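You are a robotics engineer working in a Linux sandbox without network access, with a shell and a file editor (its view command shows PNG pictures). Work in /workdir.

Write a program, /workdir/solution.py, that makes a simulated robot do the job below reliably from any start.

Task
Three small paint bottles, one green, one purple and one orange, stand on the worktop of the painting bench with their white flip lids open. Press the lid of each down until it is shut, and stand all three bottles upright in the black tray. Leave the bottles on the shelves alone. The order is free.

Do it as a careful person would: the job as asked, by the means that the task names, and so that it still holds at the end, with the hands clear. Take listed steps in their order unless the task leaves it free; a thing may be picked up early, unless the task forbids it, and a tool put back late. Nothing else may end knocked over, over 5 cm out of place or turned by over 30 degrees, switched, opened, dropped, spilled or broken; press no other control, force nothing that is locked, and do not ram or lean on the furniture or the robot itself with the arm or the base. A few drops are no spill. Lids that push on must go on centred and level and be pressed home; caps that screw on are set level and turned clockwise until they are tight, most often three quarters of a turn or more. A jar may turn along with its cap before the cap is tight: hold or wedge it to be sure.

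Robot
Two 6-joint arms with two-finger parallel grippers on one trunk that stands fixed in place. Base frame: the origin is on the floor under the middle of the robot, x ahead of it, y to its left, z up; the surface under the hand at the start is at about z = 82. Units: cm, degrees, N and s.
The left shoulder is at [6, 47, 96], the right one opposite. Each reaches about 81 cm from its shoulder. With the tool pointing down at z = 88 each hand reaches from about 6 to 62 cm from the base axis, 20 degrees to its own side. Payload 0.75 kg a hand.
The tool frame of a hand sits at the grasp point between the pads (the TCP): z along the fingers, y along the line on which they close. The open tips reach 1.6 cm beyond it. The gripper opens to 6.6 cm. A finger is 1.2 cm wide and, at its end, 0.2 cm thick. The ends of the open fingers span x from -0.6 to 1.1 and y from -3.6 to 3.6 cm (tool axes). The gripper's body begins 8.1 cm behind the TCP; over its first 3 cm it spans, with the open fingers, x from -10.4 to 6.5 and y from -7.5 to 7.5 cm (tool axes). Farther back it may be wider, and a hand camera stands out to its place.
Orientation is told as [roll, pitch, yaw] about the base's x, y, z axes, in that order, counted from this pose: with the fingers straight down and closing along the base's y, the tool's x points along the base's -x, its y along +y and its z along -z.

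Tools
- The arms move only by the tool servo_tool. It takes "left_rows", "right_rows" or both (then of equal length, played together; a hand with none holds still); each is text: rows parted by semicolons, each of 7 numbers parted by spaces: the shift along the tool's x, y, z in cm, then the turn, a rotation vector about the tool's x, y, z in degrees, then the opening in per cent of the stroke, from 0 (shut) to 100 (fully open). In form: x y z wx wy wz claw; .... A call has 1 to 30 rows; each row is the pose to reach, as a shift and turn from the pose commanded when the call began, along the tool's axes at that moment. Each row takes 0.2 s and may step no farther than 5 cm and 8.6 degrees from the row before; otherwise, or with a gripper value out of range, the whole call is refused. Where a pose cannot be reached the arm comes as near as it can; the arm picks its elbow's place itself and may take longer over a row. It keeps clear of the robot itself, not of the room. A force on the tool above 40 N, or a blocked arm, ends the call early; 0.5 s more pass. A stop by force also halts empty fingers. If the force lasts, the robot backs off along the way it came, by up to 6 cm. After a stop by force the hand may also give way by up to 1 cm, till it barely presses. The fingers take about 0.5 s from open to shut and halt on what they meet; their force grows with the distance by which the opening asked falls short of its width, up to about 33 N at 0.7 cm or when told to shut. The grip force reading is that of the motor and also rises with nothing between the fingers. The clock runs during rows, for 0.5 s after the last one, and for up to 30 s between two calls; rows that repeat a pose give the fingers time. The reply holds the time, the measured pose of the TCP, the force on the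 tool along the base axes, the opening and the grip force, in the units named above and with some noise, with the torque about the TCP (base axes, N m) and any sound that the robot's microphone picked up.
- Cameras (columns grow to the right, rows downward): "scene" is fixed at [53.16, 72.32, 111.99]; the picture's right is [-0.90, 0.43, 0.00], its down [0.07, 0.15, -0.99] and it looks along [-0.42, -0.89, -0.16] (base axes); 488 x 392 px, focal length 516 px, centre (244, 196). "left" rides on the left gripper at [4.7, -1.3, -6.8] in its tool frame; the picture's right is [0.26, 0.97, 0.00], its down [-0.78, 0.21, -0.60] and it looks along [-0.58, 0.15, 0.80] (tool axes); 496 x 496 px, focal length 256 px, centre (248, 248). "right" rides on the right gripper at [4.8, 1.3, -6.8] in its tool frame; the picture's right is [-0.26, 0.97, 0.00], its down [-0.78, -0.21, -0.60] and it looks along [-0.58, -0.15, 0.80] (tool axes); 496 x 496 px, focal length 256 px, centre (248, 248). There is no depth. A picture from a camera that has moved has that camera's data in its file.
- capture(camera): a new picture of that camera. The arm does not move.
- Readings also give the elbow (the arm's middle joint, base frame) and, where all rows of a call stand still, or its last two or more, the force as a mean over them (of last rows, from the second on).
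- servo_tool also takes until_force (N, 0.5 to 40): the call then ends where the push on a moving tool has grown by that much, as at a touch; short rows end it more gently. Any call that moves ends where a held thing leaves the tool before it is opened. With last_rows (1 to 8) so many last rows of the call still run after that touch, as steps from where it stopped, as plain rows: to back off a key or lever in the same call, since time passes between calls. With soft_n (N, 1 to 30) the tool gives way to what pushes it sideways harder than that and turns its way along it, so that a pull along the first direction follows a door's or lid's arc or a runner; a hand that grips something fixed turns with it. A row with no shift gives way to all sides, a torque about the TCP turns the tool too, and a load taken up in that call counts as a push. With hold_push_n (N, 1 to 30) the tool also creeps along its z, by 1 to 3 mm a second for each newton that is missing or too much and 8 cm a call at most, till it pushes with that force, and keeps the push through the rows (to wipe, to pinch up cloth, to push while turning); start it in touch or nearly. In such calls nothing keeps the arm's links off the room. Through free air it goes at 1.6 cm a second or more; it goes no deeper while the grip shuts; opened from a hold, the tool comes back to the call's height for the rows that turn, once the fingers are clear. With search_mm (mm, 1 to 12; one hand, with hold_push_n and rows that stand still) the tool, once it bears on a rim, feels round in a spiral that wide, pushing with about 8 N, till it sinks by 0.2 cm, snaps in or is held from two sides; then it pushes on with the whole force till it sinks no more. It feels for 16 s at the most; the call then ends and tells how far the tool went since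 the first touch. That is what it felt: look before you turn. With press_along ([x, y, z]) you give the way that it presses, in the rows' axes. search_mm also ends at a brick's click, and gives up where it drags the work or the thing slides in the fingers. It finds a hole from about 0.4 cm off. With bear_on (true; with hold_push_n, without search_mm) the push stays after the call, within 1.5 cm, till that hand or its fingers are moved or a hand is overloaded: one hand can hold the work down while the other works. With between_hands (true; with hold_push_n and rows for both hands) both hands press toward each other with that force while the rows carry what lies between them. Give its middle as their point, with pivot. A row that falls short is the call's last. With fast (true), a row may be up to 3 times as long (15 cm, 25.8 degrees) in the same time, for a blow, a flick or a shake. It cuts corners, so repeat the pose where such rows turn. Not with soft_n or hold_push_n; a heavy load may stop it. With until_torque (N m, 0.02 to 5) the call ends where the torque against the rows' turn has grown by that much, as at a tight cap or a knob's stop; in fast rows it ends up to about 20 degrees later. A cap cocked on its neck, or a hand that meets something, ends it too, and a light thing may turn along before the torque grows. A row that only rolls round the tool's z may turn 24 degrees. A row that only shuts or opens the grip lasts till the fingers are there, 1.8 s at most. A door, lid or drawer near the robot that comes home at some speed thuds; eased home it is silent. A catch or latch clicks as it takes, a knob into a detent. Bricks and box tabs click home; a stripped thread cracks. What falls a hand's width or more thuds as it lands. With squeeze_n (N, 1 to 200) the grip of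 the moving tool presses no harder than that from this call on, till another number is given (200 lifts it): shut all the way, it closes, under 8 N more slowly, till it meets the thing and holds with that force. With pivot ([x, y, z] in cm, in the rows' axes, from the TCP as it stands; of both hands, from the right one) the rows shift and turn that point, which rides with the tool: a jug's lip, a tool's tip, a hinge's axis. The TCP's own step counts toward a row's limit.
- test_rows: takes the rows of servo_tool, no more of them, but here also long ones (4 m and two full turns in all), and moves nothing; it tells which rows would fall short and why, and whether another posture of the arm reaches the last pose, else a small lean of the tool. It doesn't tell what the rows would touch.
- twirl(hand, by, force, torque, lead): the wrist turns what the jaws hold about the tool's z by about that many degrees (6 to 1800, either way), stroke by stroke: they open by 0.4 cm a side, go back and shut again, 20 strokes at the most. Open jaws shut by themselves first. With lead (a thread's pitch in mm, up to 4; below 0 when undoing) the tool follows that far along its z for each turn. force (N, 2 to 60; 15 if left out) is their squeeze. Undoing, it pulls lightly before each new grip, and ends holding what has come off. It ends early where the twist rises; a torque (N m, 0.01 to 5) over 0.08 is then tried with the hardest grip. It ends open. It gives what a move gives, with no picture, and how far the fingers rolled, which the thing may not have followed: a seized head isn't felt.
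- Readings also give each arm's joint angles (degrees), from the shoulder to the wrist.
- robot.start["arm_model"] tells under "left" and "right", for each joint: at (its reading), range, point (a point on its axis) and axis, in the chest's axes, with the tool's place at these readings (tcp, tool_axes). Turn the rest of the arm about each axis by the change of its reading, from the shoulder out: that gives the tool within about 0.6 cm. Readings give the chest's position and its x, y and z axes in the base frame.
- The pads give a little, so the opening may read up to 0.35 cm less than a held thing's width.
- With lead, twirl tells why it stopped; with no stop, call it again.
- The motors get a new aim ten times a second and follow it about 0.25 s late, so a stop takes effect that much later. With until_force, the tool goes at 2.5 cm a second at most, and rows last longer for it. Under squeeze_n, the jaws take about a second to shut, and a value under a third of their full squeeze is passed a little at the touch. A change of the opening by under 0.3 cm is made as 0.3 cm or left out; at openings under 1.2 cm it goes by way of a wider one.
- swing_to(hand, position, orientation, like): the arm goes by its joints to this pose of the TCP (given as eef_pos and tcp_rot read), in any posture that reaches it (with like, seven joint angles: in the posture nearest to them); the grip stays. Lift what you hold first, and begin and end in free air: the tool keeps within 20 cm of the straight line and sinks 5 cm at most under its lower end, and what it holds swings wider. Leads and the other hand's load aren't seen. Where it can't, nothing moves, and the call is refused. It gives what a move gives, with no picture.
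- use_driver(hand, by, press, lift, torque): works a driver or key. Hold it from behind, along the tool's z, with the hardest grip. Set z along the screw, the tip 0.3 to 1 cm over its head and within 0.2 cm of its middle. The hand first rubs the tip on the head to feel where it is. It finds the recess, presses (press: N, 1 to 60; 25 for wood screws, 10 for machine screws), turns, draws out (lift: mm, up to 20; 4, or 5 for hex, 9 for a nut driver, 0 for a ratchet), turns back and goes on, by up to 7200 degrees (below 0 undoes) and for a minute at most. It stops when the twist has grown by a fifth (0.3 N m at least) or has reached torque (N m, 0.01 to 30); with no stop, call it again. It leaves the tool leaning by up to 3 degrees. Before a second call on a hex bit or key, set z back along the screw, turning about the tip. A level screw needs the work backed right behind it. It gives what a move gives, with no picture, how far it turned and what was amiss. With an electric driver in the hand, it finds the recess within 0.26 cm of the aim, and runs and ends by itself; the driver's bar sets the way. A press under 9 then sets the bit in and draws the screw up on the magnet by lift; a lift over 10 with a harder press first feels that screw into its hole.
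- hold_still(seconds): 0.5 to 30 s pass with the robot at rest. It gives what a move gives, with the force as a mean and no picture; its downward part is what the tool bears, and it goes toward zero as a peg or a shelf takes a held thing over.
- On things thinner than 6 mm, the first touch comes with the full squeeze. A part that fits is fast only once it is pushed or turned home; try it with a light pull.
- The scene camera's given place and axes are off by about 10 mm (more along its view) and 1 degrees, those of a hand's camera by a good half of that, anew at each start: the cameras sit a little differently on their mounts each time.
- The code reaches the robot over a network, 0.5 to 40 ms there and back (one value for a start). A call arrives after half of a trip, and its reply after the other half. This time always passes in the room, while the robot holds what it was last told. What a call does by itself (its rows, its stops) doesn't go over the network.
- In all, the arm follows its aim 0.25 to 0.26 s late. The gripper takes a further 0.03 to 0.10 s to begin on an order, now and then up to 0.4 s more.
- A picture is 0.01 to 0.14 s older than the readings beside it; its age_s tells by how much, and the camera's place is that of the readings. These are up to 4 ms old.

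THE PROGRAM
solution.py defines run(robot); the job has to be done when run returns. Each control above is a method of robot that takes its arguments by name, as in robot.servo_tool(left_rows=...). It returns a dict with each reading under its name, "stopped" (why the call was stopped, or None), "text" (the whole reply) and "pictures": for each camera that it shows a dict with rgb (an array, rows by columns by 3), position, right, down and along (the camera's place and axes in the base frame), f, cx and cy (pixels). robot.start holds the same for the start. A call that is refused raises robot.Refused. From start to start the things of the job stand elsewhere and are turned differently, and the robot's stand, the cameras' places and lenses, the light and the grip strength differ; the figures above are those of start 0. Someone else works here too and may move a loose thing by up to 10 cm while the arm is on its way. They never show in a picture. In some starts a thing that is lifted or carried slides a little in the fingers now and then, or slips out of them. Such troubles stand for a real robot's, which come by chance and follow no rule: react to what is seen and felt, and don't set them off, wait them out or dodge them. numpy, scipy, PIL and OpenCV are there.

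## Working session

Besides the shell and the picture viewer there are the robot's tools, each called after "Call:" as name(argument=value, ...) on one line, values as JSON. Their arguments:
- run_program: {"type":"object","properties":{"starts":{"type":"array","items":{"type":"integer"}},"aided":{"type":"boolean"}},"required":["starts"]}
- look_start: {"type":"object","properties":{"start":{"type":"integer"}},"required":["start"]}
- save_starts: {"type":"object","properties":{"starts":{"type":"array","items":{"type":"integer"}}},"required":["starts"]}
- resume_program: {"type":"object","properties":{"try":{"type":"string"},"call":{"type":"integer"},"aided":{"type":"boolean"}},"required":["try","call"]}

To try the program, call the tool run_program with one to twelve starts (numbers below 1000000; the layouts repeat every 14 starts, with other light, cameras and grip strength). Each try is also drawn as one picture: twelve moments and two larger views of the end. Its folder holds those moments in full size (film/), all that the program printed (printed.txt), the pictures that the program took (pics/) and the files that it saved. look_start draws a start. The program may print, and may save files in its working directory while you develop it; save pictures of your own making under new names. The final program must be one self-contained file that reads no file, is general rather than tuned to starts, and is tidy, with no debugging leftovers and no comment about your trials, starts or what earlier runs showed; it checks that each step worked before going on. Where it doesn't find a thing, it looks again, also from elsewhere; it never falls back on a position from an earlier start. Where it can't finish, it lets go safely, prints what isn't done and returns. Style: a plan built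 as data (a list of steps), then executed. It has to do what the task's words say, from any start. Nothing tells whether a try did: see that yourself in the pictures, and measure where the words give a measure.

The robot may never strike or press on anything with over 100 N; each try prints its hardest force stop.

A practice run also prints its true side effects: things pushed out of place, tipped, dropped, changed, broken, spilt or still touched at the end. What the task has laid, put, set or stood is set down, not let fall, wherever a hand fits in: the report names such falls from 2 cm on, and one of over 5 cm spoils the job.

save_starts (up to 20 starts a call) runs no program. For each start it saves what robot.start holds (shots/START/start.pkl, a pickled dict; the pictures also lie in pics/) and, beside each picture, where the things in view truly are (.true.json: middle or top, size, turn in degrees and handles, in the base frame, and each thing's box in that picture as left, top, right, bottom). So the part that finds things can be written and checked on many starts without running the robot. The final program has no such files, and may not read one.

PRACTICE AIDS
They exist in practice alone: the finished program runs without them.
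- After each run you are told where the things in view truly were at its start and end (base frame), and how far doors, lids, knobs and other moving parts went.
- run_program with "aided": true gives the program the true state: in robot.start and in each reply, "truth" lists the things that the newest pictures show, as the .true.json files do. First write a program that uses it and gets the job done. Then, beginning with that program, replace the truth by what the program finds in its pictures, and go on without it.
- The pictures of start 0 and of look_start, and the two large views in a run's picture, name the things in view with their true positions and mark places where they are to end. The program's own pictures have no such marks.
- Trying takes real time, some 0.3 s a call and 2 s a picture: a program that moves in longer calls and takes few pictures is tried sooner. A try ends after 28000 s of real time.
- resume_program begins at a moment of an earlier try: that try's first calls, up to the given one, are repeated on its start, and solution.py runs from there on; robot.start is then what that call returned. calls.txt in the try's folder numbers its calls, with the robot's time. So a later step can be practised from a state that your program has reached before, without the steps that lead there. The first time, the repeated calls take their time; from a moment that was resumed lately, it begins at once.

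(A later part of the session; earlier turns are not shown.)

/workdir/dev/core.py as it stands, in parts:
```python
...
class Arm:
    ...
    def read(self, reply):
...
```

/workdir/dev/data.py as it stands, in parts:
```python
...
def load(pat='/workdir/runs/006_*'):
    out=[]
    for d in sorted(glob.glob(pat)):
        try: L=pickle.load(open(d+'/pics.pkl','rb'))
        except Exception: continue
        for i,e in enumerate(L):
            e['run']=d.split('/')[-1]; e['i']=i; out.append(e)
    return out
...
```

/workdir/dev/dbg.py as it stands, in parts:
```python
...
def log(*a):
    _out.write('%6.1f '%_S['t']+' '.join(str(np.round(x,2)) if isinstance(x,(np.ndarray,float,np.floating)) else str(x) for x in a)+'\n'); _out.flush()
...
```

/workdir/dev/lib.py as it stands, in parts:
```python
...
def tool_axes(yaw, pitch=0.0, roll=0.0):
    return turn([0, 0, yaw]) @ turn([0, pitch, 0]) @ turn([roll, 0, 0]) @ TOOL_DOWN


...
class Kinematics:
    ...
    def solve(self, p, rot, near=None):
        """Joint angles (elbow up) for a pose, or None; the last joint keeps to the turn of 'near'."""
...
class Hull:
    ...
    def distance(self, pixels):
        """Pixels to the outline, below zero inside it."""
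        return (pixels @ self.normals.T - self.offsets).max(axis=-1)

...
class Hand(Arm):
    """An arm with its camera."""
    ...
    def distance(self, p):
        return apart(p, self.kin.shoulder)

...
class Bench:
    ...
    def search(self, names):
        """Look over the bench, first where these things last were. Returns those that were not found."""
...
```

```bash
cd /workdir/runs; grep -v 'find_' 008_start3/log.txt | cut -c1-210 | head -150
```

```text
  10.2    calibrate left -> True 0.2s
  14.1    calibrate right -> True 0.1s
  14.1 >> search  (tray green orange purple)
  22.4 >> make_ready  green
  22.4 >> inspect  green
  29.9    track  pic6 green 3.0 -> <green [44.9  8.8 90.6] h-126 lid99 tilt0> 0.8s
  29.9 >> shut_lid  green
  29.9 >> fold  <green [44.9  8.8 90.6] h-126 lid99 tilt0>
  29.9    fold  <green [44.9  8.8 90.6] h-126 lid99 tilt0> -> (left ([ 0 30 15] 57.2)) 0.1s
  36.2       . l [40.09  5.1  98.13] [17.2, 29.4, -119.7] w 4.81 f [3.6, -6.5, 6.8]  lid 100.0 btl [44.2, 8.6, 86.5] tilt 0 h -125.0 
  36.2    track  pic7 green 3.0 -> <green [44.8  8.2 91.7] h-125 lid100 tilt0> 0.1s
  37.9       . l [42.28  5.9  95.47] [17.0, 29.1, -119.1] w 4.81 f [2.5, -5.3, 6.8]  lid 100.0 btl [44.2, 8.6, 86.5] tilt 0 h -125.0 
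  37.9    track  pic8 green 1.5 -> <green [44.7  8.1 91.6] h-125 lid100 tilt0> 0.1s
  39.4       . l [43.13  6.35 93.64] [17.1, 29.2, -119.2] w 4.81 f [2.1, -5.6, 6.2]  lid 100.0 btl [44.2, 8.6, 86.5] tilt 0 h -125.0 
  41.9       . l [43.23  6.44 93.43] [16.9, 29.4, -119.3] w 2.38 f [-4.3, 7.1, 1.5]  lid 100.2 btl [44.2, 8.6, 86.6] tilt 0 h -125.0 
  46.0       . l [44.35  8.26 92.59] [11.3, -27.0, -119.2] w 2.38 f [3.6, -2.8, 3.6]  lid 64.5 btl [44.3, 7.0, 86.9] tilt 20 h -122.0 
  47.7       . l [44.31  8.27 92.55] [11.1, -27.3, -118.9] w 4.78 f [1.5, -2.1, 2.8]  btl [45.1, 10.3, 83.6] tilt 90 h -116.0 
  49.4       . l [44.6  10.96 97.33] [11.4, -27.1, -118.3] w 4.78 f [-2.8, 0.9, -9.2]  lid 64.2 btl [45.1, 10.3, 83.6] tilt 90 h -116.0 
  49.4 >> press  <green [44.7  8.1 91.6] h-125 lid43 tilt0>
  49.4    press  <green [44.7  8.1 91.6] h-125 lid43 tilt0> -> (left R(yaw-30 lean10)) 0.1s
  53.9       . l [43.45  7.91 98.99] [0.3, -9.5, -30.6] w 6.59 f [-17.6, 19.4, -8.1]  btl [45.1, 10.3, 83.6] tilt 90 h -116.0 
  53.9    track  pic9 green 3.0 -> None 0.2s
  53.9 !! press the green bottle is not where it was
  53.9 !! shut_lid the green bottle is not where it was
  53.9 >> recover 
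  53.9 >> search  (tray green orange purple)
  69.8 >> make_ready  purple
  69.8 >> inspect  purple
  73.7    track  pic13 purple 3.0 -> <purple [ 49.1 -33.6  91.2] h31 lid98 tilt0> 0.8s
  73.7 >> shut_lid  purple
  73.7 >> fold  <purple [ 49.1 -33.6  91.2] h31 lid98 tilt0>
  73.7    fold  <purple [ 49.1 -33.6  91.2] h31 lid98 tilt0> -> (right ([ 0 15  0] 56.2)) 0.1s
  78.1    track  pic14 purple 3.0 -> <purple [ 49.3 -33.5  91. ] h31 lid98 tilt0> 0.1s
  80.0       . r [ 51.58 -32.13  95.11] [-0.1, 15.0, 30.7] w 4.81 f [26.3, 9.3, 2.2]  lid 100.0 btl [49.2, -34.0, 86.5] tilt 0 h 29.0 
  80.0    track  pic15 purple 1.5 -> <purple [ 49.3 -33.7  90.9] h30 lid99 tilt0> 0.1s
  81.5       . r [ 51.21 -32.8   93.28] [-0.1, 14.9, 30.3] w 4.81 f [21.9, 7.5, 0.7]  lid 100.0 btl [49.2, -34.0, 86.5] tilt 0 h 29.0 
  82.4       . r [ 51.13 -32.65  92.83] [-0.1, 14.9, 30.3] w 4.81 f [8.0, 2.2, 4.2]  lid 100.0 btl [49.2, -34.0, 86.5] tilt 0 h 29.0 
  83.3       . r [ 51.16 -32.65  92.98] [0.0, 15.1, 30.3] w 4.81 f [-22.3, -6.7, -3.9]  lid 100.0 btl [49.2, -34.0, 86.5] tilt 0 h 29.0 
  85.8       . r [ 51.19 -32.66  92.98] [0.0, 15.2, 30.1] w 2.46 f [-3.5, 0.3, 2.9]  lid 100.0 btl [49.2, -33.9, 86.6] tilt 1 h 29.0 
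  90.0       . r [ 49.39 -34.01  93.36] [-1.5, -42.2, 30.6] w 2.46 f [12.9, 0.9, 3.1]  lid 44.6 btl [48.7, -33.5, 86.6] tilt 0 h 34.0 
  91.9       . r [ 49.39 -34.13  93.3 ] [-1.8, -42.0, 30.8] w 4.75 f [-1.1, -1.0, -0.9]  lid 44.6 btl [48.7, -33.5, 86.5] tilt 0 h 34.0 
  93.7       . r [ 46.27 -35.98  97.33] [-2.5, -42.0, 31.2] w 4.75 f [13.8, 3.5, -3.6]  lid 44.6 btl [48.7, -33.5, 86.5] tilt 0 h 34.0 
  93.7 >> press  <purple [ 49.3 -33.7  90.9] h30 lid42 tilt0>
  93.7    press  <purple [ 49.3 -33.7  90.9] h30 lid42 tilt0> -> (right R(yaw-58 lean0)) 0.0s
  98.3       . r [ 49.81 -33.23  98.43] [-0.3, 0.0, -57.7] w 6.56 f [-17.3, -5.5, -4.8]  lid 44.6 btl [48.7, -33.5, 86.5] tilt 0 h 34.0 
  98.3    track  pic16 purple 3.0 -> <purple [ 48.6 -33.4  91.1] h22 lid41 tilt0> 0.2s
 100.3       . r [ 49.15 -32.92  97.22] [0.1, 0.2, -58.1] w 3.35 f [18.3, 5.0, 1.1]  lid 44.6 btl [48.7, -33.5, 86.5] tilt 0 h 34.0 
 101.8       . r [ 49.11 -33.39  95.05] [-0.1, 0.0, -57.8] w 0.27 f [-0.5, 0.2, 5.2]  lid 29.9 btl [48.6, -33.6, 86.6] tilt 2 h 34.0 
 102.7       . r [ 48.97 -33.1   95.33] [-0.4, 0.2, -57.7] w 0.0 f [-0.5, -1.0, -6.0]  lid 29.9 btl [48.7, -33.5, 86.5] tilt 0 h 34.0 
 105.7       . r [ 48.22 -33.62  93.61] [0.5, -0.2, -57.8] w 0.0 f [5.0, 2.9, 8.7]  lid -0.0 btl [48.7, -33.5, 86.6] tilt 0 h 34.0 heard: click 
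 107.2       . r [ 48.03 -33.7   95.71] [-0.6, 0.2, -57.8] w 0.0 f [1.4, 0.9, -8.5]  lid -0.0 btl [48.7, -33.5, 86.5] tilt 0 h 34.0 
 107.2 >> put_in_tray  purple
 107.2 >> carry  <purple [ 48.6 -33.4  91.1] h22 lid0 tilt0> 
 107.2    carry  <purple [ 48.6 -33.4  91.1] h22 lid0 tilt0>  -> (right R(yaw18 lean10) 10) 0.1s
 107.2 >> pick  right <purple [ 48.6 -33.4  91.1] h22 lid0 tilt0> R(yaw18 lean10)
 110.8       . r [ 47.2  -33.93  95.44] [0.0, -9.6, 17.9] w 5.24 f [-0.4, -0.2, 5.2]  lid -0.0 btl [48.7, -33.5, 86.5] tilt 0 h 34.0 
 110.8    track  pic17 purple 3.0 -> <purple [ 48.7 -33.3  91.2] h21 lid-0 tilt0> 0.0s
 112.4       . r [ 48.06 -33.6   91.74] [0.0, -9.8, 18.1] w 5.24 f [1.6, -2.1, 5.6]  lid -0.0 btl [48.7, -33.5, 86.5] tilt 0 h 34.0 
 113.4       . r [ 48.12 -33.57  91.8 ] [0.1, -10.0, 17.6] w 5.24 f [-2.7, -2.3, -6.6]  lid -0.0 btl [48.7, -33.5, 86.5] tilt 0 h 34.0 
 114.3       . r [ 48.14 -33.52  92.13] [0.2, -10.2, 17.6] w 5.24 f [2.7, 0.5, -7.9]  lid -0.0 btl [48.7, -33.5, 86.5] tilt 0 h 34.0 
 115.2       . r [ 48.05 -33.53  91.86] [0.1, -10.3, 17.6] w 5.24 f [1.5, -0.1, 5.7]  lid -0.0 btl [48.7, -33.5, 86.5] tilt 0 h 34.0 
 115.2    track  pic18 purple 1.5 -> <purple [ 48.9 -33.6  91.1] h17 lid-0 tilt0> 0.0s
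 117.1       . r [ 48.85 -33.91  87.7 ] [0.1, -9.8, 17.6] w 5.24 f [-2.4, -0.2, 5.3]  lid -0.0 btl [48.7, -33.5, 86.5] tilt 0 h 34.0 
 118.0       . r [ 48.95 -33.4   87.96] [0.2, -10.1, 17.6] w 5.24 f [-10.2, -3.6, -2.9]  lid -0.0 btl [48.7, -33.5, 86.5] tilt 0 h 34.0 
 119.0       . r [ 48.98 -33.63  87.89] [0.0, -10.1, 17.6] w 5.24 f [10.1, 3.2, 1.1]  lid -0.0 btl [48.7, -33.5, 86.5] tilt 0 h 34.0 
 121.1       . r [ 48.96 -33.65  87.88] [0.1, -10.1, 17.6] w 3.05 f [4.2, 2.8, -1.1]  lid -0.0 btl [48.7, -33.5, 86.6] tilt 0 h 34.0 
 122.9       . r [ 48.97 -33.7   92.25] [0.2, -10.4, 17.0] w 3.05 f [0.5, 0.2, -9.7]  lid -0.0 btl [48.8, -33.6, 90.9] tilt 0 h 33.0 
 122.9    load pic20 slip [-0.19  0.1   1.25] match 0.98 <purple [ 49.1 -33.7  95.3] h16 lid-0 tilt1>
 127.4       . r [ 36.86 -16.99  92.34] [0.1, -11.6, 43.7] w 3.05 f [-4.2, -3.8, 2.0]  lid -0.0 btl [36.8, -16.9, 91.0] tilt 1 h 60.0 
 127.4    load pic21 slip [0. 0. 0.] match 0.96 <purple [ 36.8 -17.1  95.5] h43 lid-0 tilt2>
 127.4    tray_shift  pic21 [ 36.5 -17.2  82.4] -> [-1.5 -0.7 -0. ] 0.0s
 127.4 >> set_down  [ 35.  -17.9  82.4] R(yaw44 lean10)
 129.8       . r [ 34.97 -18.16  89.18] [0.0, -9.9, 44.2] w 3.05 f [2.2, 1.5, 5.7]  lid -0.0 btl [34.8, -18.0, 87.8] tilt 0 h 61.0 
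 131.6       . r [ 35.08 -17.71  88.32] [0.0, -10.7, 44.4] w 3.05 f [-0.3, -0.7, 12.5]  lid -0.0 btl [34.9, -17.6, 86.9] tilt 0 h 61.0 
 133.1       . r [ 34.97 -17.78  87.85] [0.2, -10.0, 44.3] w 5.16 f [-0.2, 0.5, 4.6]  lid -0.0 btl [34.9, -17.6, 86.9] tilt 0 h 61.0 
 135.2       . r [ 33.84 -19.05  94.46] [0.3, -8.3, 44.2] w 5.16 f [1.0, 0.2, -9.6]  lid -0.0 btl [34.9, -17.6, 86.9] tilt 0 h 61.0 
 135.2 >> confirm  purple
 135.2 >> inspect  purple
 138.2    track  pic22 purple 3.0 -> <purple [ 34.6 -17.   92.2] h14 lid-0 tilt0> 0.1s
 138.2 >> make_ready  green
 138.2 >> inspect  green
 149.3    track  pic23 green 3.0 -> <green [48.8 15.1 83.9] h150 lid75 tilt90> 1.4s
 149.3 >> stand_up  <green [48.8 15.1 83.9] h150 lid75 tilt90>
 149.3 !! stand_up no hand can get at the green bottle
 149.3 !! stand_up no hand can get at the green bottle
 149.3 >> carry  <green [48.8 15.1 83.9] h150 lid75 tilt90> 
 149.3    carry  <green [48.8 15.1 83.9] h150 lid75 tilt90>  -> (left R(yaw-120 lean0) 0) 0.1s
 149.3 >> pick  left <green [48.8 15.1 83.9] h150 lid75 tilt90> R(yaw-120 lean0)
 157.2       . l [47.16 12.27 97.4 ] [0.9, 0.3, -120.7] w 5.08 f [25.1, -21.4, 7.1]  lid 64.2 btl [45.1, 10.3, 83.6] tilt 90 h -116.0 
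 158.5       . l [47.16 12.32 93.21] [0.7, 0.3, -120.4] w 5.08 f [4.9, -5.0, 6.9]  lid 64.2 btl [45.1, 10.3, 83.6] tilt 90 h -116.0 
 158.5    track  pic24 green 3.0 -> <green [47.4 14.7 83. ] h153 lid66 tilt90> 0.1s
 159.8       . l [45.82 11.48 92.75] [0.8, -0.2, -116.8] w 5.08 f [22.7, -19.5, 1.5]  lid 64.2 btl [45.1, 10.3, 83.6] tilt 90 h -116.0 
 159.8    track  pic25 green 3.0 -> <green [47.5 14.7 83.1] h153 lid63 tilt90> 0.1s
 161.7       . l [46.13 11.96 87.79] [0.0, 0.0, -116.8] w 5.08 f [4.2, -4.0, 6.2]  lid 64.2 btl [45.1, 10.3, 83.6] tilt 90 h -116.0 
 162.7       . l [45.87 11.76 87.7 ] [-0.2, 0.1, -116.9] w 5.08 f [-10.9, 11.0, -2.1]  lid 64.2 btl [45.1, 10.3, 83.6] tilt 90 h -116.0 
 163.6       . l [46.05 11.89 87.89] [-0.2, 0.0, -116.9] w 5.08 f [7.0, -6.4, -0.3]  lid 64.2 btl [45.1, 10.3, 83.6] tilt 90 h -116.0 
 163.6    track  pic26 green 1.5 -> <green [47.4 14.3 83.2] h153 lid62 tilt90> 0.1s
 165.3       . l [45.8  11.52 83.93] [0.2, 0.1, -117.0] w 5.08 f [5.5, -4.7, 5.1]  lid 64.2 btl [45.1, 10.3, 83.6] tilt 90 h -116.0 
 167.5       . l [45.74 11.61 83.57] [-0.1, 0.4, -117.2] w 3.02 f [9.5, -7.2, 8.0]  lid 64.2 btl [44.9, 10.3, 83.6] tilt 90 h -117.0 
 169.3       . l [45.63 11.69 87.72] [-0.3, 0.6, -117.3] w 3.02 f [-3.7, 2.5, -10.1]  lid 64.2 btl [44.8, 10.4, 87.7] tilt 90 h -117.0 
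 169.3    load pic28 slip [-0.04  0.    0.  ] match 0.99 <green [47.1 14.5 87.3] h153 lid62 tilt90>
 174.1       . l [36.07 12.02 88.19] [0.2, 0.2, -49.3] w 3.02 f [13.8, -15.3, -2.9]  lid 64.2 btl [36.7, 10.8, 88.1] tilt 87 h -51.0 
 174.1    load pic29 slip [0.15 0.15 0.  ] match 0.72 <green [33.9 14.5 87.9] h-140 lid62 tilt90>
 174.1 >> set_down  [36. 12. 82.] R(yaw-49 lean0)
 176.4       . l [36.01 11.97 84.61] [0.2, 0.1, -49.7] w 3.02 f [4.2, -3.9, 4.6]  lid 64.2 btl [36.7, 10.8, 84.5] tilt 87 h -51.0 
 178.1       . l [36.19 11.93 83.58] [0.0, -0.1, -49.4] w 3.02 f [2.0, -2.5, 9.4]  lid 64.2 btl [36.8, 10.8, 83.6] tilt 90 h -48.0 
 179.4       . l [36.31 11.76 83.55] [-0.1, -0.9, -49.3] w 3.02 f [7.4, -7.8, 17.0]  lid 64.2 btl [37.0, 10.6, 83.6] tilt 90 h -47.0 
 181.0       . l [35.79 11.34 83.52] [-0.3, -0.9, -49.5] w 5.16 f [-0.4, -2.7, 13.6]  lid 64.2 btl [35.7, 9.5, 83.6] tilt 90 h 132.0 
 183.1       . l [35.42 11.74 89.94] [-0.1, 1.3, -49.5] w 5.24 f [-1.8, 2.6, -9.7]  lid 64.2 btl [35.7, 9.5, 83.6] tilt 90 h 132.0 
 183.1 >> inspect  green
 186.3       . l [36.73 15.22 98.87] [0.0, -17.5, -93.9] w 6.59 f [14.5, -12.7, 2.6]  lid 64.2 btl [35.7, 9.5, 83.6] tilt 90 h 132.0 
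 186.3    track  pic30 green 3.0 -> <green [33.  13.9 82.8] h-141 lid64 tilt90> 0.9s
 186.3 >> stand_up  <green [33.  13.9 82.8] h-141 lid64 tilt90>
 186.3 !! stand_up no hand can get at the green bottle
 186.3 !! stand_up no hand can get at the green bottle
 186.3 !! make_ready no hand can get at the green bottle
 186.3 >> recover 
 186.3 >> search  (tray green orange purple)
 199.8 >> make_ready  orange
 199.8 >> inspect  orange
 206.1    track  pic33 orange 3.0 -> <orange [35.6 28.2 90.9] h-59 lid96 tilt0> 1.0s
 206.1 >> shut_lid  orange
 206.1 >> fold  <orange [35.6 28.2 90.9] h-59 lid96 tilt0>
 206.1    fold  <orange [35.6 28.2 90.9] h-59 lid96 tilt0> -> (left ([ 0 30  0] 54.1)) 0.1s
 210.7       . l [38.52 23.2  98.29] [-0.7, 30.1, -59.5] w 4.97 f [-13.8, 12.5, -3.8]  lid 100.0 btl [35.0, 27.7, 86.5] tilt 0 h -58.0 
 210.7    track  pic34 orange 3.0 -> <orange [35.9 28.  91.2] h-58 lid96 tilt0> 0.1s
 212.4       . l [37.73 25.16 95.03] [-0.2, 29.8, -58.1] w 4.97 f [16.8, -14.4, 1.0]  lid 100.0 btl [35.0, 27.7, 86.5] tilt 0 h -58.0 
 212.4    track  pic35 orange 1.5 -> <orange [35.9 27.9 91.1] h-59 lid101 tilt0> 0.1s
 213.9       . l [36.98 25.62 93.13] [-0.5, 29.9, -58.9] w 4.97 f [16.7, -13.1, 0.3]  lid 100.0 btl [35.0, 27.7, 86.5] tilt 0 h -58.0 
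 214.8       . l [37.12 25.82 93.13] [-0.2, 29.8, -58.9] w 4.97 f [17.1, -14.0, -0.5]  lid 100.0 btl [35.0, 27.7, 86.5] tilt 0 h -58.0 
 217.4       . l [37.11 25.95 93.25] [0.1, 29.8, -58.8] w 2.46 f [12.0, -9.6, -1.1]  lid 100.2 btl [35.1, 27.7, 86.6] tilt 1 h -57.0 
 221.3       . l [35.93 27.9  92.92] [0.4, -24.2, -58.8] w 2.46 f [12.8, -7.3, 0.7]  lid 50.5 btl [36.0, 28.0, 86.7] tilt 5 h -54.0 
 222.8       . l [36.01 27.91 93.  ] [0.6, -24.7, -58.8] w 4.75 f [12.2, -6.8, -1.0]  lid 50.5 btl [36.2, 27.7, 86.5] tilt 0 h -54.0 
 224.6       . l [34.65 29.92 97.65] [0.6, -24.7, -58.6] w 4.75 f [-1.1, 0.4, -10.3]  lid 50.5 btl [36.2, 27.7, 86.5] tilt 0 h -54.0 
 224.6 >> press  <orange [35.9 27.9 91.1] h-59 lid47 tilt0>
 224.6    press  <orange [35.9 27.9 91.1] h-59 lid47 tilt0> -> (left R(yaw27 lean0)) 0.0s
 229.0       . l [36.23 27.21 98.87] [0.1, 0.0, 27.2] w 6.56 f [-12.4, 8.7, -6.5]  lid 50.5 btl [36.2, 27.7, 86.5] tilt 0 h -54.0 
 229.0    track  pic36 orange 3.0 -> <orange [37.2 28.9 90.8] h-58 lid55 tilt0> 0.1s
 231.3       . l [37.67 27.89 97.16] [0.0, 0.1, 27.3] w 2.54 f [-5.0, 1.1, 1.1]  lid 50.5 btl [36.2, 27.7, 86.5] tilt 0 h -54.0 
 232.6       . l [37.88 28.02 95.35] [0.2, -0.2, 27.8] w 0.0 f [3.1, -1.7, 7.2]  lid 50.5 btl [36.2, 27.7, 86.5] tilt 0 h -54.0 
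 233.6       . l [37.75 27.97 95.22] [-0.2, 0.0, 27.8] w 0.0 f [9.3, -6.1, -2.6]  lid 50.5 btl [36.2, 27.7, 86.5] tilt 0 h -54.0 
 236.9       . l [37.06 29.38 93.36] [-0.6, -0.6, 27.7] w 0.0 f [6.7, -3.1, 17.0]  lid -0.0 btl [36.3, 27.7, 86.6] tilt 0 h -54.0 heard: click 
 238.4       . l [36.79 29.54 95.26] [0.9, 0.3, 27.2] w 0.0 f [-1.7, -0.2, -9.6]  lid -0.0 btl [36.3, 27.7, 86.5] tilt 0 h -54.0 
 238.4 >> put_in_tray  orange
 238.4 >> carry  <orange [37.2 28.9 90.8] h-58 lid0 tilt0> 
 238.4    carry  <orange [37.2 28.9 90.8] h-58 lid0 tilt0>  -> (left R(yaw-30 lean10) 10) 0.4s
 238.4 >> pick  left <orange [37.2 28.9 90.8] h-58 lid0 tilt0> R(yaw-30 lean10)
 242.0       . l [36.04 29.48 95.08] [0.0, -9.4, -30.7] w 5.16 f [1.4, -0.8, 7.3]  lid -0.0 btl [36.3, 27.7, 86.5] tilt 0 h -54.0 
 242.0    track  pic37 orange 3.0 -> <orange [36.8 28.  90.8] h-59 lid-0 tilt0> 0.0s
 243.0       . l [35.59 28.76 95.5 ] [0.3, -9.8, -30.2] w 5.16 f [1.1, 0.7, -6.1]  lid -0.0 btl [36.3, 27.7, 86.5] tilt 0 h -54.0 
```

View /workdir/runs/008_start3/film.png

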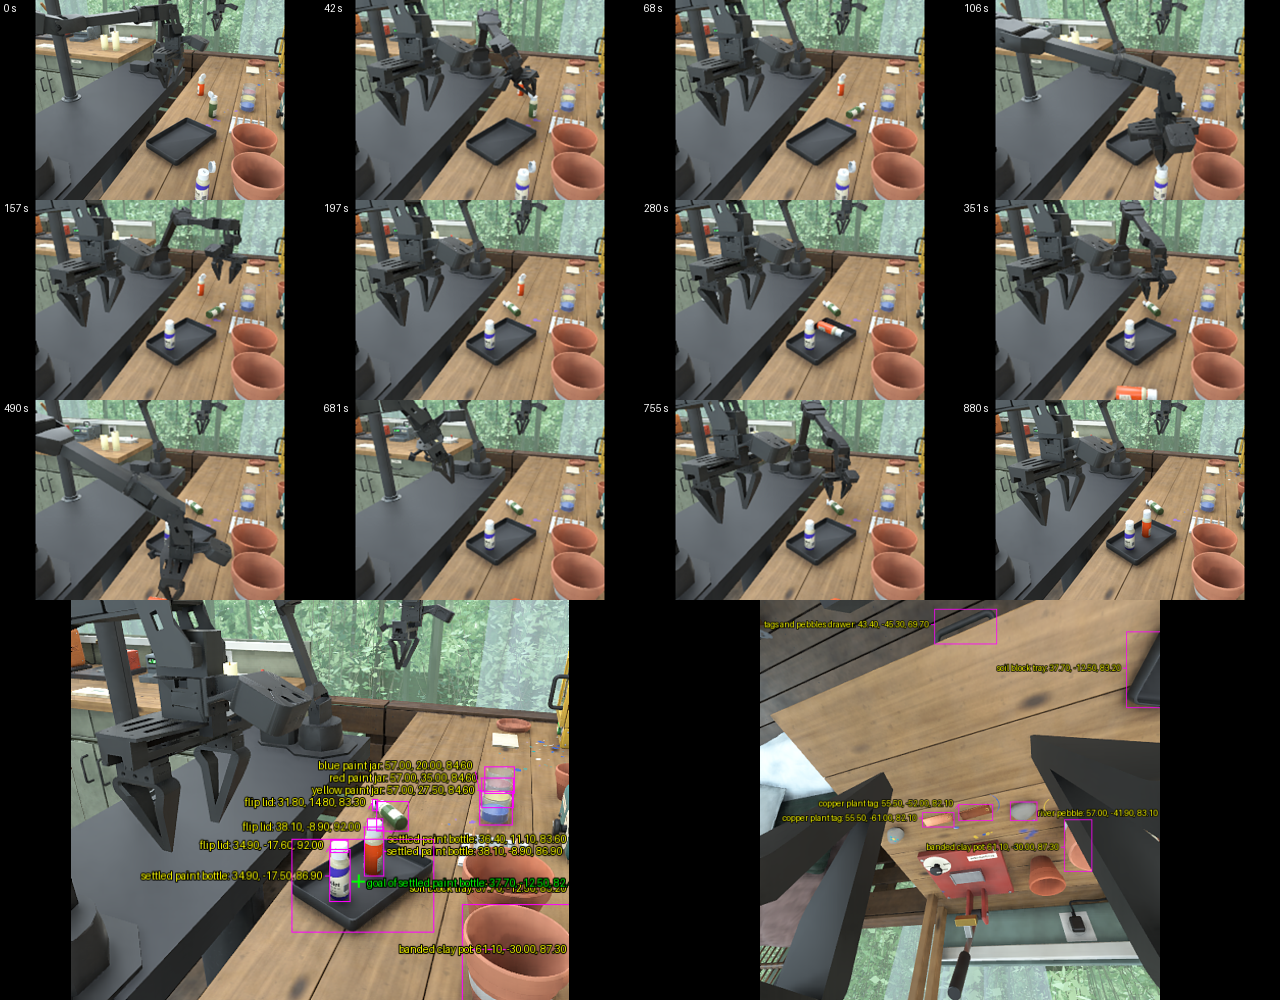

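```bash
cd /workdir/runs; cat > ../dev/folds.py <<'EOF'
import sys,glob,re
for d in sorted(glob.glob('/workdir/runs/%s*'%sys.argv[1])):
    L=open(d+'/log.txt').read().split('\n')
    for i,l in enumerate(L):
        if '>> fold' in l:
            j=i+1
            while j<len(L) and '>>' not in L[j]: j+=1
            blk=L[i:j]; tr=[x for x in blk if 'track' in x]; held=[x for x in blk if re.search(r' w 2\.[2-6]',x)]
            print(d.split('/')[-1],blk[1].split('->')[-1][:32], tr[-1].split('->')[-1][:45] if tr else '')
            for x in held: print('     ',x[14:175])
            k=[n for n,x in enumerate(blk) if x in held]
            if k and k[-1]+1<len(blk): print('      after',blk[k[-1]+1].split(']',3)[-1][:70])
EOF
python ../dev/folds.py 008 | awk 'NR%4!=0'; grep -v 'find_' 008_start3/log.txt | cut -c1-210 | sed -n '158,185p'
```

```text
008_start10  (left ([ 0 25  0] 53.4)) 0.1s  <orange [30.9 25.4 90.9] h-16 lid100 tilt0> 
       l [33.03 24.65 92.96] [0.1, 24.8, -16.3] w 2.44 f [4.7, -4.1, -0.1]  lid 100.7 btl [30.8, 25.7, 86.6] tilt 1 h -19.0 
       l [31.22 25.1  93.21] [-0.7, -29.8, -16.1] w 2.44 f [9.7, -7.9, 4.8]  lid 44.4 btl [30.9, 25.6, 86.6] tilt 2 h -19.0 
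008_start10  (left ([ 0 30  0] 57.6)) 0.0s  <green [37.1 33.2 91. ] h38 lid100 tilt0> 0.
       l [38.86 34.6  93.06] [0.3, 30.2, 37.5] w 2.44 f [-2.0, 1.1, 3.4]  lid 100.1 btl [36.7, 33.3, 86.5] tilt 0 h 34.0 
       l [37.29 33.21 93.06] [-0.8, -28.0, 37.5] w 2.44 f [1.5, 0.2, 11.7]  lid 38.6 btl [37.0, 33.1, 86.6] tilt 3 h 35.0 
008_start10  (right ([ 0 30  0] 57.2)) 0.0s  <purple [ 32.4 -30.7  90.5] h-119 lid100 til
       r [ 31.18 -32.66  92.6 ] [-0.2, 30.1, -119.2] w 2.44 f [1.1, 0.5, 4.3]  lid 101.3 btl [32.7, -30.3, 86.6] tilt 2 h -118.0 
       r [ 32.73 -30.81  92.72] [1.2, -26.0, -119.9] w 2.49 f [-7.3, -8.6, 12.0]  lid 10.4 btl [32.8, -30.2, 86.6] tilt 1 h -116.0 
008_start3  (left ([ 0 30 15] 57.2)) 0.1s  <green [44.7  8.1 91.6] h-125 lid100 tilt0> 
       l [43.23  6.44 93.43] [16.9, 29.4, -119.3] w 2.38 f [-4.3, 7.1, 1.5]  lid 100.2 btl [44.2, 8.6, 86.6] tilt 0 h -125.0 
       l [44.35  8.26 92.59] [11.3, -27.0, -119.2] w 2.38 f [3.6, -2.8, 3.6]  lid 64.5 btl [44.3, 7.0, 86.9] tilt 20 h -122.0 
008_start3  (right ([ 0 15  0] 56.2)) 0.1s  <purple [ 49.3 -33.7  90.9] h30 lid99 tilt0>
       r [ 51.19 -32.66  92.98] [0.0, 15.2, 30.1] w 2.46 f [-3.5, 0.3, 2.9]  lid 100.0 btl [49.2, -33.9, 86.6] tilt 1 h 29.0 
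       r [ 49.39 -34.01  93.36] [-1.5, -42.2, 30.6] w 2.46 f [12.9, 0.9, 3.1]  lid 44.6 btl [48.7, -33.5, 86.6] tilt 0 h 34.0 
008_start3  (left ([ 0 30  0] 54.1)) 0.1s  <orange [35.9 27.9 91.1] h-59 lid101 tilt0> 
       l [37.11 25.95 93.25] [0.1, 29.8, -58.8] w 2.46 f [12.0, -9.6, -1.1]  lid 100.2 btl [35.1, 27.7, 86.6] tilt 1 h -57.0 
       l [35.93 27.9  92.92] [0.4, -24.2, -58.8] w 2.46 f [12.8, -7.3, 0.7]  lid 50.5 btl [36.0, 28.0, 86.7] tilt 5 h -54.0 
008_start4  (left ([ 0 40  0] 42)) 0.3s  <green [43.4  6.3 90.8] h107 lid96 tilt0> 0.
       l [42.67  8.55 92.61] [0.2, 39.7, 107.5] w 2.45 f [1.5, 1.8, 4.5]  lid 100.1 btl [43.3, 6.0, 86.5] tilt 0 h 106.0 
       l [43.19  6.73 93.24] [0.3, -1.0, 107.5] w 2.45 f [-18.0, 21.3, 1.5]  lid 62.8 btl [43.4, 5.6, 86.6] tilt 3 h 107.0 
008_start4  (left ([ 0 20  0] 19.8)) 0.0s  <green [43.2  6.2 90.9] h107 lid63 tilt0> 0.
       l [42.63  7.55 92.95] [0.2, 19.9, 106.9] w 2.45 f [-3.0, 4.5, 4.6]  lid 62.6 btl [43.2, 5.8, 86.6] tilt 1 h 107.0 
       l [42.97  6.77 92.99] [0.2, 0.6, 106.9] w 2.45 f [-17.6, 20.2, 0.2]  lid 42.8 btl [43.3, 5.6, 86.6] tilt 1 h 107.0 
008_start4  (right ([ 0 30  0] 57.1)) 0.1s  <purple [ 50.2 -40.4  91.5] h-88 lid102 tilt
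       r [ 50.24 -42.7   93.38] [0.2, 30.1, -88.1] w 2.45 f [7.6, -2.8, 7.2]  lid 100.3 btl [49.8, -40.0, 86.6] tilt 1 h -83.0 
       r [ 50.15 -40.66  92.86] [0.3, -27.2, -87.7] w 2.45 f [-16.3, -7.7, -0.9]  lid 45.8 btl [50.4, -40.2, 86.6] tilt 3 h -83.0 
008_start4  (left ([ 0 30  0] 57.2)) 0.0s  <orange [37.1 13.8 91.1] h77 lid98 tilt0> 0.
       l [37.6  16.06 93.04] [0.1, 30.0, 77.2] w 2.45 f [0.8, 1.4, 3.8]  lid 100.0 btl [36.9, 13.5, 86.5] tilt 0 h 76.0 
       l [37.14 13.88 93.04] [-0.7, -26.8, 77.2] w 2.47 f [-11.1, 17.1, 4.4]  lid 34.9 btl [37.0, 13.3, 86.6] tilt 1 h 77.0 
008_start5  (right ([180  25   0] 53.9)) 0.  <purple [ 30.9 -24.4  90.9] h-153 lid98 tilt
       r [ 28.86 -25.55  92.79] [-0.2, -24.6, 26.4] w 2.46 f [-4.1, -2.0, 2.7]  lid 100.3 btl [31.0, -24.1, 86.6] tilt 0 h -153.0 
       r [ 30.65 -24.45  92.53] [0.3, 29.0, 26.5] w 2.4 f [-12.5, -7.2, 5.8]  lid 17.5 btl [31.1, -24.4, 86.6] tilt 3 h -159.0 
008_start5  (left ([ 0 15  0] 51.0)) 0.0s  <orange [45.1 22.9 91.3] h-50 lid99 tilt0> 0
       l [46.53 21.28 93.41] [0.2, 14.7, -49.0] w 2.46 f [16.6, -12.4, -0.3]  lid 100.4 btl [44.9, 22.6, 86.6] tilt 1 h -50.0 
       l [45.14 23.   93.12] [0.2, -36.3, -48.8] w 2.46 f [12.2, -7.2, -0.4]  lid 56.4 btl [45.4, 23.1, 86.7] tilt 7 h -49.0 
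008_start5  (left ([ 0 25  0] 55.6)) 0.0s  <green [46.5 34.3 90.8] h100 lid101 tilt0> 0
       l [46.06 36.5  92.75] [0.2, 24.9, 99.6] w 2.46 f [-1.0, 0.7, 3.7]  lid 100.1 btl [46.7, 34.3, 86.6] tilt 1 h 102.0 
       l [46.69 34.77 92.87] [-0.6, -30.6, 99.7] w 2.4 f [-13.6, 9.3, 7.1]  lid 23.7 btl [46.7, 33.8, 86.6] tilt 0 h 103.0 
008_start7  (right ([ 0 30  0] 55.3)) 0.1s  <purple [ 38.4 -20.5  90.4] h-160 lid98 tilt
       r [ 35.89 -21.19  92.45] [0.1, 29.5, -159.6] w 2.44 f [-3.9, -4.2, -0.7]  lid 101.8 btl [38.1, -19.1, 86.6] tilt 2 h -159.0 
       r [ 37.9  -20.12  92.9 ] [-1.4, -24.6, -159.1] w 2.48 f [-12.6, -6.9, 7.9]  lid -0.0 btl [38.1, -19.4, 86.5] tilt 0 h -158.0 heard: click 
008_start7  (left ([ 0 30  0] 57.1)) 0.1s  <orange [29.9 25.9 90.7] h-166 lid100 tilt0>
       l [27.62 25.41 92.65] [0.0, 30.2, -165.9] w 2.44 f [0.0, -2.0, 6.9]  lid 100.4 btl [30.3, 25.2, 86.6] tilt 0 h -172.0 
       l [29.9  25.53 92.66] [1.3, -26.5, -166.4] w 2.48 f [-9.8, 2.9, 9.1]  lid 7.4 btl [30.4, 25.4, 86.6] tilt 2 h -169.0 
008_start7  (left ([ 0 30  0] 54.9)) 0.1s  <green [39.2 29.4 90.8] h-134 lid98 tilt0> 0
       l [37.52 27.8  92.77] [-0.2, 30.2, -134.7] w 2.44 f [-0.3, 0.7, 3.3]  lid 100.3 btl [39.8, 29.0, 86.6] tilt 0 h -141.0 
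       l [39.33 29.01 93.08] [1.7, -24.5, -134.7] w 2.47 f [-10.7, 1.9, 8.4]  lid 19.0 btl [39.8, 29.1, 86.6] tilt 3 h -140.0 
008_start8  (left ([ 0 30  0] 58.8)) 0.1s  <green [41.3 15.5 91.5] h77 lid100 tilt0> 0.
       l [41.83 17.83 93.38] [-0.4, 29.9, 76.5] w 2.46 f [-0.5, 0.4, 4.0]  lid 100.3 btl [40.8, 15.5, 86.6] tilt 0 h 72.0 
       l [41.36 15.54 92.8 ] [0.0, -28.5, 76.1] w 2.46 f [-13.8, 18.7, -4.1]  lid 41.3 btl [41.4, 15.3, 86.6] tilt 1 h 74.0 
008_start8  (right ([ 0 30  0] 56.5)) 0.0s  <purple [ 43.3 -25.2  90.4] h126 lid97 tilt0
       r [ 42.   -23.42  92.23] [0.2, 30.2, 125.6] w 2.43 f [-5.9, -6.2, 1.5]  lid 100.0 btl [44.2, -24.6, 86.6] tilt 1 h 134.0 
       r [ 43.44 -24.66  92.82] [-2.1, -25.8, 126.2] w 2.3 f [-8.3, -1.0, 9.5]  lid 7.5 btl [44.1, -25.1, 86.6] tilt 4 h 129.0 
008_start8  (left ([180  30   0] 57.7)) 0.0  <orange [36.6 28.  91.5] h143 lid99 tilt0> 0
       l [34.57 29.44 93.42] [0.3, -29.8, -37.7] w 2.46 f [-0.2, 1.4, 3.3]  lid 99.7 btl [36.1, 28.3, 86.6] tilt 1 h 140.0 
       l [36.5  27.98 92.84] [0.0, 27.7, -37.6] w 2.46 f [-11.4, 7.9, -1.4]  lid 58.1 btl [35.8, 29.2, 86.8] tilt 15 h 142.0 
 251.4    load pic41 slip [0.   0.   0.62] match 0.98 <orange [36.6 27.5 95. ] h-55 lid-0 tilt1>
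 257.1       . l [38.3  -2.81 92.18] [-0.4, -10.8, -57.5] w 3.13 f [-17.4, 27.5, -7.7]  lid -0.0 btl [37.9, -2.6, 91.4] tilt 1 h -83.0 
 259.2       . l [34.65 -7.05 92.33] [-0.1, -10.8, -62.0] w 3.13 f [-11.9, 23.0, -4.3]  lid -0.0 btl [34.2, -6.8, 91.6] tilt 1 h -88.0 
 259.2    load pic42 slip [-0.11  0.05  0.62] match 0.97 <orange [34.7 -7.2 95.6] h-87 lid-0 tilt0>
 259.2 !! tray_shift the spot in the tray is not as it was
 259.2 !! carry the spot in the tray is not as it was
 259.2 !! put_in_tray the spot in the tray is not as it was
 259.2 >> recover 
 259.2    load pic43 slip [-0.11  0.05  0.62] match 0.97 <orange [34.7 -7.2 95.6] h-87 lid-0 tilt0>
 261.8       . l [34.94 -6.84 92.95] [-0.2, -11.5, -62.0] w 3.13 f [-15.7, 30.4, -8.5]  lid -0.0 btl [34.5, -6.6, 92.3] tilt 2 h -88.0 stopped in row 3 (left hand): the force on the tool passed its limit at 40 
 265.2       . l [35.39 -7.37 89.18] [-0.4, -14.0, -61.5] w 3.13 f [8.1, -13.0, 17.7]  lid -0.0 btl [35.1, -7.2, 88.6] tilt 12 h -87.0 
 266.7       . l [34.7  -6.76 86.61] [-0.2, -10.6, -62.0] w 5.24 f [1.1, -0.5, 5.1]  btl [39.1, -7.5, 84.0] tilt 90 h 157.0 
 268.8       . l [33.55 -5.01 90.91] [-0.3, -6.1, -62.3] w 5.21 f [-0.4, -0.5, -7.6]  btl [38.7, -6.8, 84.0] tilt 90 h 162.0 
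 270.1       . l [33.56 -5.04 90.98] [-0.3, -6.2, -62.3] w 5.21 f [1.4, -2.8, -6.2]  btl [38.7, -6.8, 84.0] tilt 90 h 162.0 
 271.9       . l [33.09 -4.49 95.16] [-0.2, -4.0, -62.5] w 5.21 f [-16.3, 30.9, -9.0]  btl [38.7, -6.8, 84.0] tilt 90 h 162.0 
 271.9 >> search  (tray green orange purple)
 283.2 >> make_ready  orange
 283.2 >> inspect  orange
 287.1    track  pic46 orange 3.0 -> <orange [42.4 -7.3 84.9] h-105 lid-0 tilt90> 0.0s
 287.1 >> stand_up  <orange [42.4 -7.3 84.9] h-105 lid-0 tilt90>
 287.1 !! stand_up no hand can get at the orange bottle
 287.1 !! stand_up no hand can get at the orange bottle
 287.1 >> carry  <orange [42.4 -7.3 84.9] h-105 lid-0 tilt90> 
 287.1    carry  <orange [42.4 -7.3 84.9] h-105 lid-0 tilt90>  -> (right R(yaw-15 lean0) 0) 0.1s
 287.1 >> pick  right <orange [42.4 -7.3 84.9] h-105 lid-0 tilt90> R(yaw-15 lean0)
 292.7       . r [38.92 -5.99 93.5 ] [0.2, 0.2, -13.9] w 5.13 f [-4.8, -5.5, 2.0]  lid 0.0 btl [38.7, -6.8, 84.0] tilt 90 h 162.0 
 293.4       . r [38.92 -5.99 93.35] [0.0, 0.3, -13.9] w 5.13 f [-6.7, -8.0, 0.3]  lid 0.0 btl [38.7, -6.8, 84.0] tilt 90 h 162.0 
 293.4    track  pic47 orange 3.0 -> <orange [42.9 -8.  84.1] h-106 lid-0 tilt90> 0.0s
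```

```bash
cd /workdir/dev; cat > t13.py <<'EOF'
from lib import *
import glob,re,pickle
np.set_printoptions(suppress=True,linewidth=170,precision=1)
class R: pass
rows=[]
for d in sorted(glob.glob('/workdir/runs/00[78]_*')):
    n=int(d.split('start')[1]); r=R(); r.start=pickle.load(open('/workdir/shots/%d/start.pkl'%n,'rb')); H={s[0]:Hand(r,s) for s in('left','right')}
    for l in open(d+'/log.txt'):
        m=re.search(r'\. ([lr]) \[(.*?)\] \[(.*?)\] w \S+ f \[(.*?)\]',l)
        if m:
            p=np.array(m[2].split(),float); ro,pi,ya=eval(m[3]); f=np.array(eval(m[4])); h=H[m[1]]; q=h.kin.solve(p,tool_axes(ya,pi,ro))
            if q is not None: rows.append((q[2],np.linalg.norm(f),h.distance(p),q[4],n))
rows=np.array(rows)
for a in range(14,130,6):
    s=rows[(rows[:,0]>=a)&(rows[:,0]<a+6)]
    if len(s): print(a,len(s),'f max %.0f p90 %.0f'%(s[:,1].max(),np.percentile(s[:,1],90)),'dist %.0f-%.0f'%(s[:,2].min(),s[:,2].max()),sorted(set(s[s[:,1]>24,4])))
print(H['l'].kin.limits, H['l'].kin.upper,H['l'].kin.fore,H['l'].kin.hand,H['l'].kin.home,H['l'].kin.home_triangle)
EOF
python t13.py; grep -h "tray" ../runs/008_start3/log.txt | grep -v '>>' | cut -c1-150 | head -20;  grep -h tray_shift ../runs/008*/log.txt | cut -c1-120
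```

```text
26 8 f max 36 p90 36 dist 55-68 [np.float64(3.0), np.float64(4.0)]
32 8 f max 35 p90 31 dist 55-64 [np.float64(0.0), np.float64(3.0), np.float64(4.0), np.float64(5.0)]
38 35 f max 38 p90 34 dist 55-68 [np.float64(0.0), np.float64(4.0), np.float64(5.0)]
44 24 f max 36 p90 34 dist 49-62 [np.float64(3.0), np.float64(4.0), np.float64(8.0)]
50 23 f max 30 p90 28 dist 47-64 [np.float64(0.0), np.float64(3.0), np.float64(4.0), np.float64(5.0)]
56 31 f max 30 p90 27 dist 44-58 [np.float64(0.0), np.float64(3.0), np.float64(4.0), np.float64(5.0), np.float64(8.0)]
62 24 f max 24 p90 23 dist 40-57 []
68 25 f max 25 p90 22 dist 42-54 [np.float64(4.0)]
74 48 f max 22 p90 19 dist 38-55 []
80 69 f max 22 p90 20 dist 36-52 []
86 94 f max 23 p90 20 dist 36-48 []
92 70 f max 20 p90 17 dist 33-48 []
98 111 f max 20 p90 16 dist 33-53 []
104 81 f max 19 p90 15 dist 31-47 []
110 58 f max 33 p90 19 dist 33-46 [np.float64(0.0)]
116 41 f max 20 p90 13 dist 30-47 []
122 63 f max 15 p90 14 dist 29-43 []
128 14 f max 13 p90 12 dist 30-33 []
[[-175.  175.]
 [-104.   70.]
 [   2.  178.]
 [-175.  175.]
 [-105.  126.]
 [-175.  175.]] 30.57935414622094 30.009125278821443 [ 0.  0. 20.] [50.5  9.2 81.5  0.  89.9 50.4] [-50.5  69.6 109.8]
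  22.4    find_tray pic5 -> <tray [ 35.8 -10.4  82.2] 70 s0.93> 0.2s
  56.6    find_tray pic10 -> <tray [ 39.  -11.5  80. ] 67 s0.93> 0.1s
 127.4    tray_shift  pic21 [ 36.5 -17.2  82.4] -> [-1.5 -0.7 -0. ] 0.0s
 138.2    find_tray pic22 -> <tray [ 36.8 -11.2  82.6] 69 s0.89> 0.3s
 186.3    find_tray pic30 -> <tray [ 37.2 -11.7  79.5] 65 s0.81> 0.2s
 191.6    find_tray pic31 -> <tray [ 39.2 -11.3  80.6] 67 s0.88> 0.1s
 199.8    find_tray pic32 -> <tray [ 35.9 -11.   81.8] 70 s0.92> 0.1s
 259.2 !! tray_shift the spot in the tray is not as it was
 259.2 !! carry the spot in the tray is not as it was
 259.2 !! put_in_tray the spot in the tray is not as it was
 275.8    find_tray pic44 -> <tray [ 39.1 -11.3  80.7] 67 s0.85> 0.1s
 283.2    find_tray pic45 -> <tray [ 36.2 -11.2  81.7] 70 s0.93> 0.1s
 337.9    find_tray pic56 -> <tray [ 36.1 -11.   81.8] 70 s0.92> 0.1s
 375.1    find_tray pic64 -> <tray [ 39.2 -11.3  80.3] 67 s0.88> 0.1s
 415.6    find_tray pic73 -> <tray [ 39.1 -11.3  80.3] 67 s0.89> 0.1s
 424.6    find_tray pic75 -> <tray [ 35.7 -10.7  82. ] 70 s0.93> 0.1s
 434.5    find_tray pic76 -> <tray [ 37.2 -11.6  79.5] 65 s0.85> 0.2s
 468.1    find_tray pic84 -> <tray [ 39.2 -11.3  80.3] 67 s0.90> 0.1s
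 477.2    find_tray pic86 -> <tray [ 35.6 -10.8  82. ] 70 s0.93> 0.1s
 515.6    find_tray pic95 -> <tray [ 39.1 -11.2  80.4] 67 s0.90> 0.1s
  77.4    tray_shift  pic15 [39.7  1.3 82.4] -> [0. 0. 0.] 0.0s
 140.8    tray_shift  pic25 [41.5  7.4 82.4] -> [-2.  -0.8  0. ] 0.0s
 207.5    tray_shift  pic36 [38.  -4.7 82.4] -> [-1.  -0.4 -0. ] 0.0s
 127.4    tray_shift  pic21 [ 36.5 -17.2  82.4] -> [-1.5 -0.7 -0. ] 0.0s
 259.2 !! tray_shift the spot in the tray is not as it was
 854.4    tray_shift  pic159 [37.  -8.  82.4] -> [ 1.  -1.7  0. ] 0.0s
 121.5    tray_shift  pic19 [ 35.7 -15.9  82.4] -> [-0.8  0.8  0. ] 0.0s
 191.0    tray_shift  pic29 [ 32.9 -21.5  82.4] -> [-0.4  2.  -0. ] 0.0s
 268.6    tray_shift  pic39 [36.1 -7.1 82.4] -> [-0.1 -1.  -0. ] 0.0s
  72.7    tray_shift  pic15 [32.3 -9.7 82.4] -> [-0.3 -0.8 -0. ] 0.0s
 143.6    tray_shift  pic25 [35.2 -4.7 82.4] -> [ 0.5 -0.3 -0. ] 0.0s
 226.0    tray_shift  pic36 [38.8  0.5 82.4] -> [ 0.5  0.  -0. ] 0.0s
 113.7    tray_shift  pic21 [27.6 -5.3 82.4] -> [0. 0. 0.] 0.0s
 176.7    tray_shift  pic32 [31.6 -1.2 82.4] -> [-1.4  0.6  0. ] 0.0s
 252.2    tray_shift  pic42 [34.7  4.4 82.4] -> [-1.   1.6  0. ] 0.0s
  84.4    tray_shift  pic15 [35.6 -1.3 82.4] -> [-1.5 -1.9  0. ] 0.0s
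 150.1    tray_shift  pic26 [39.9 -5.9 82.4] -> [-1.3 -1.4  0. ] 0.0s
 216.1    tray_shift  pic36 [30.   2.6 82.4] -> [ 0.4 -2.2  0. ] 0.0s
```

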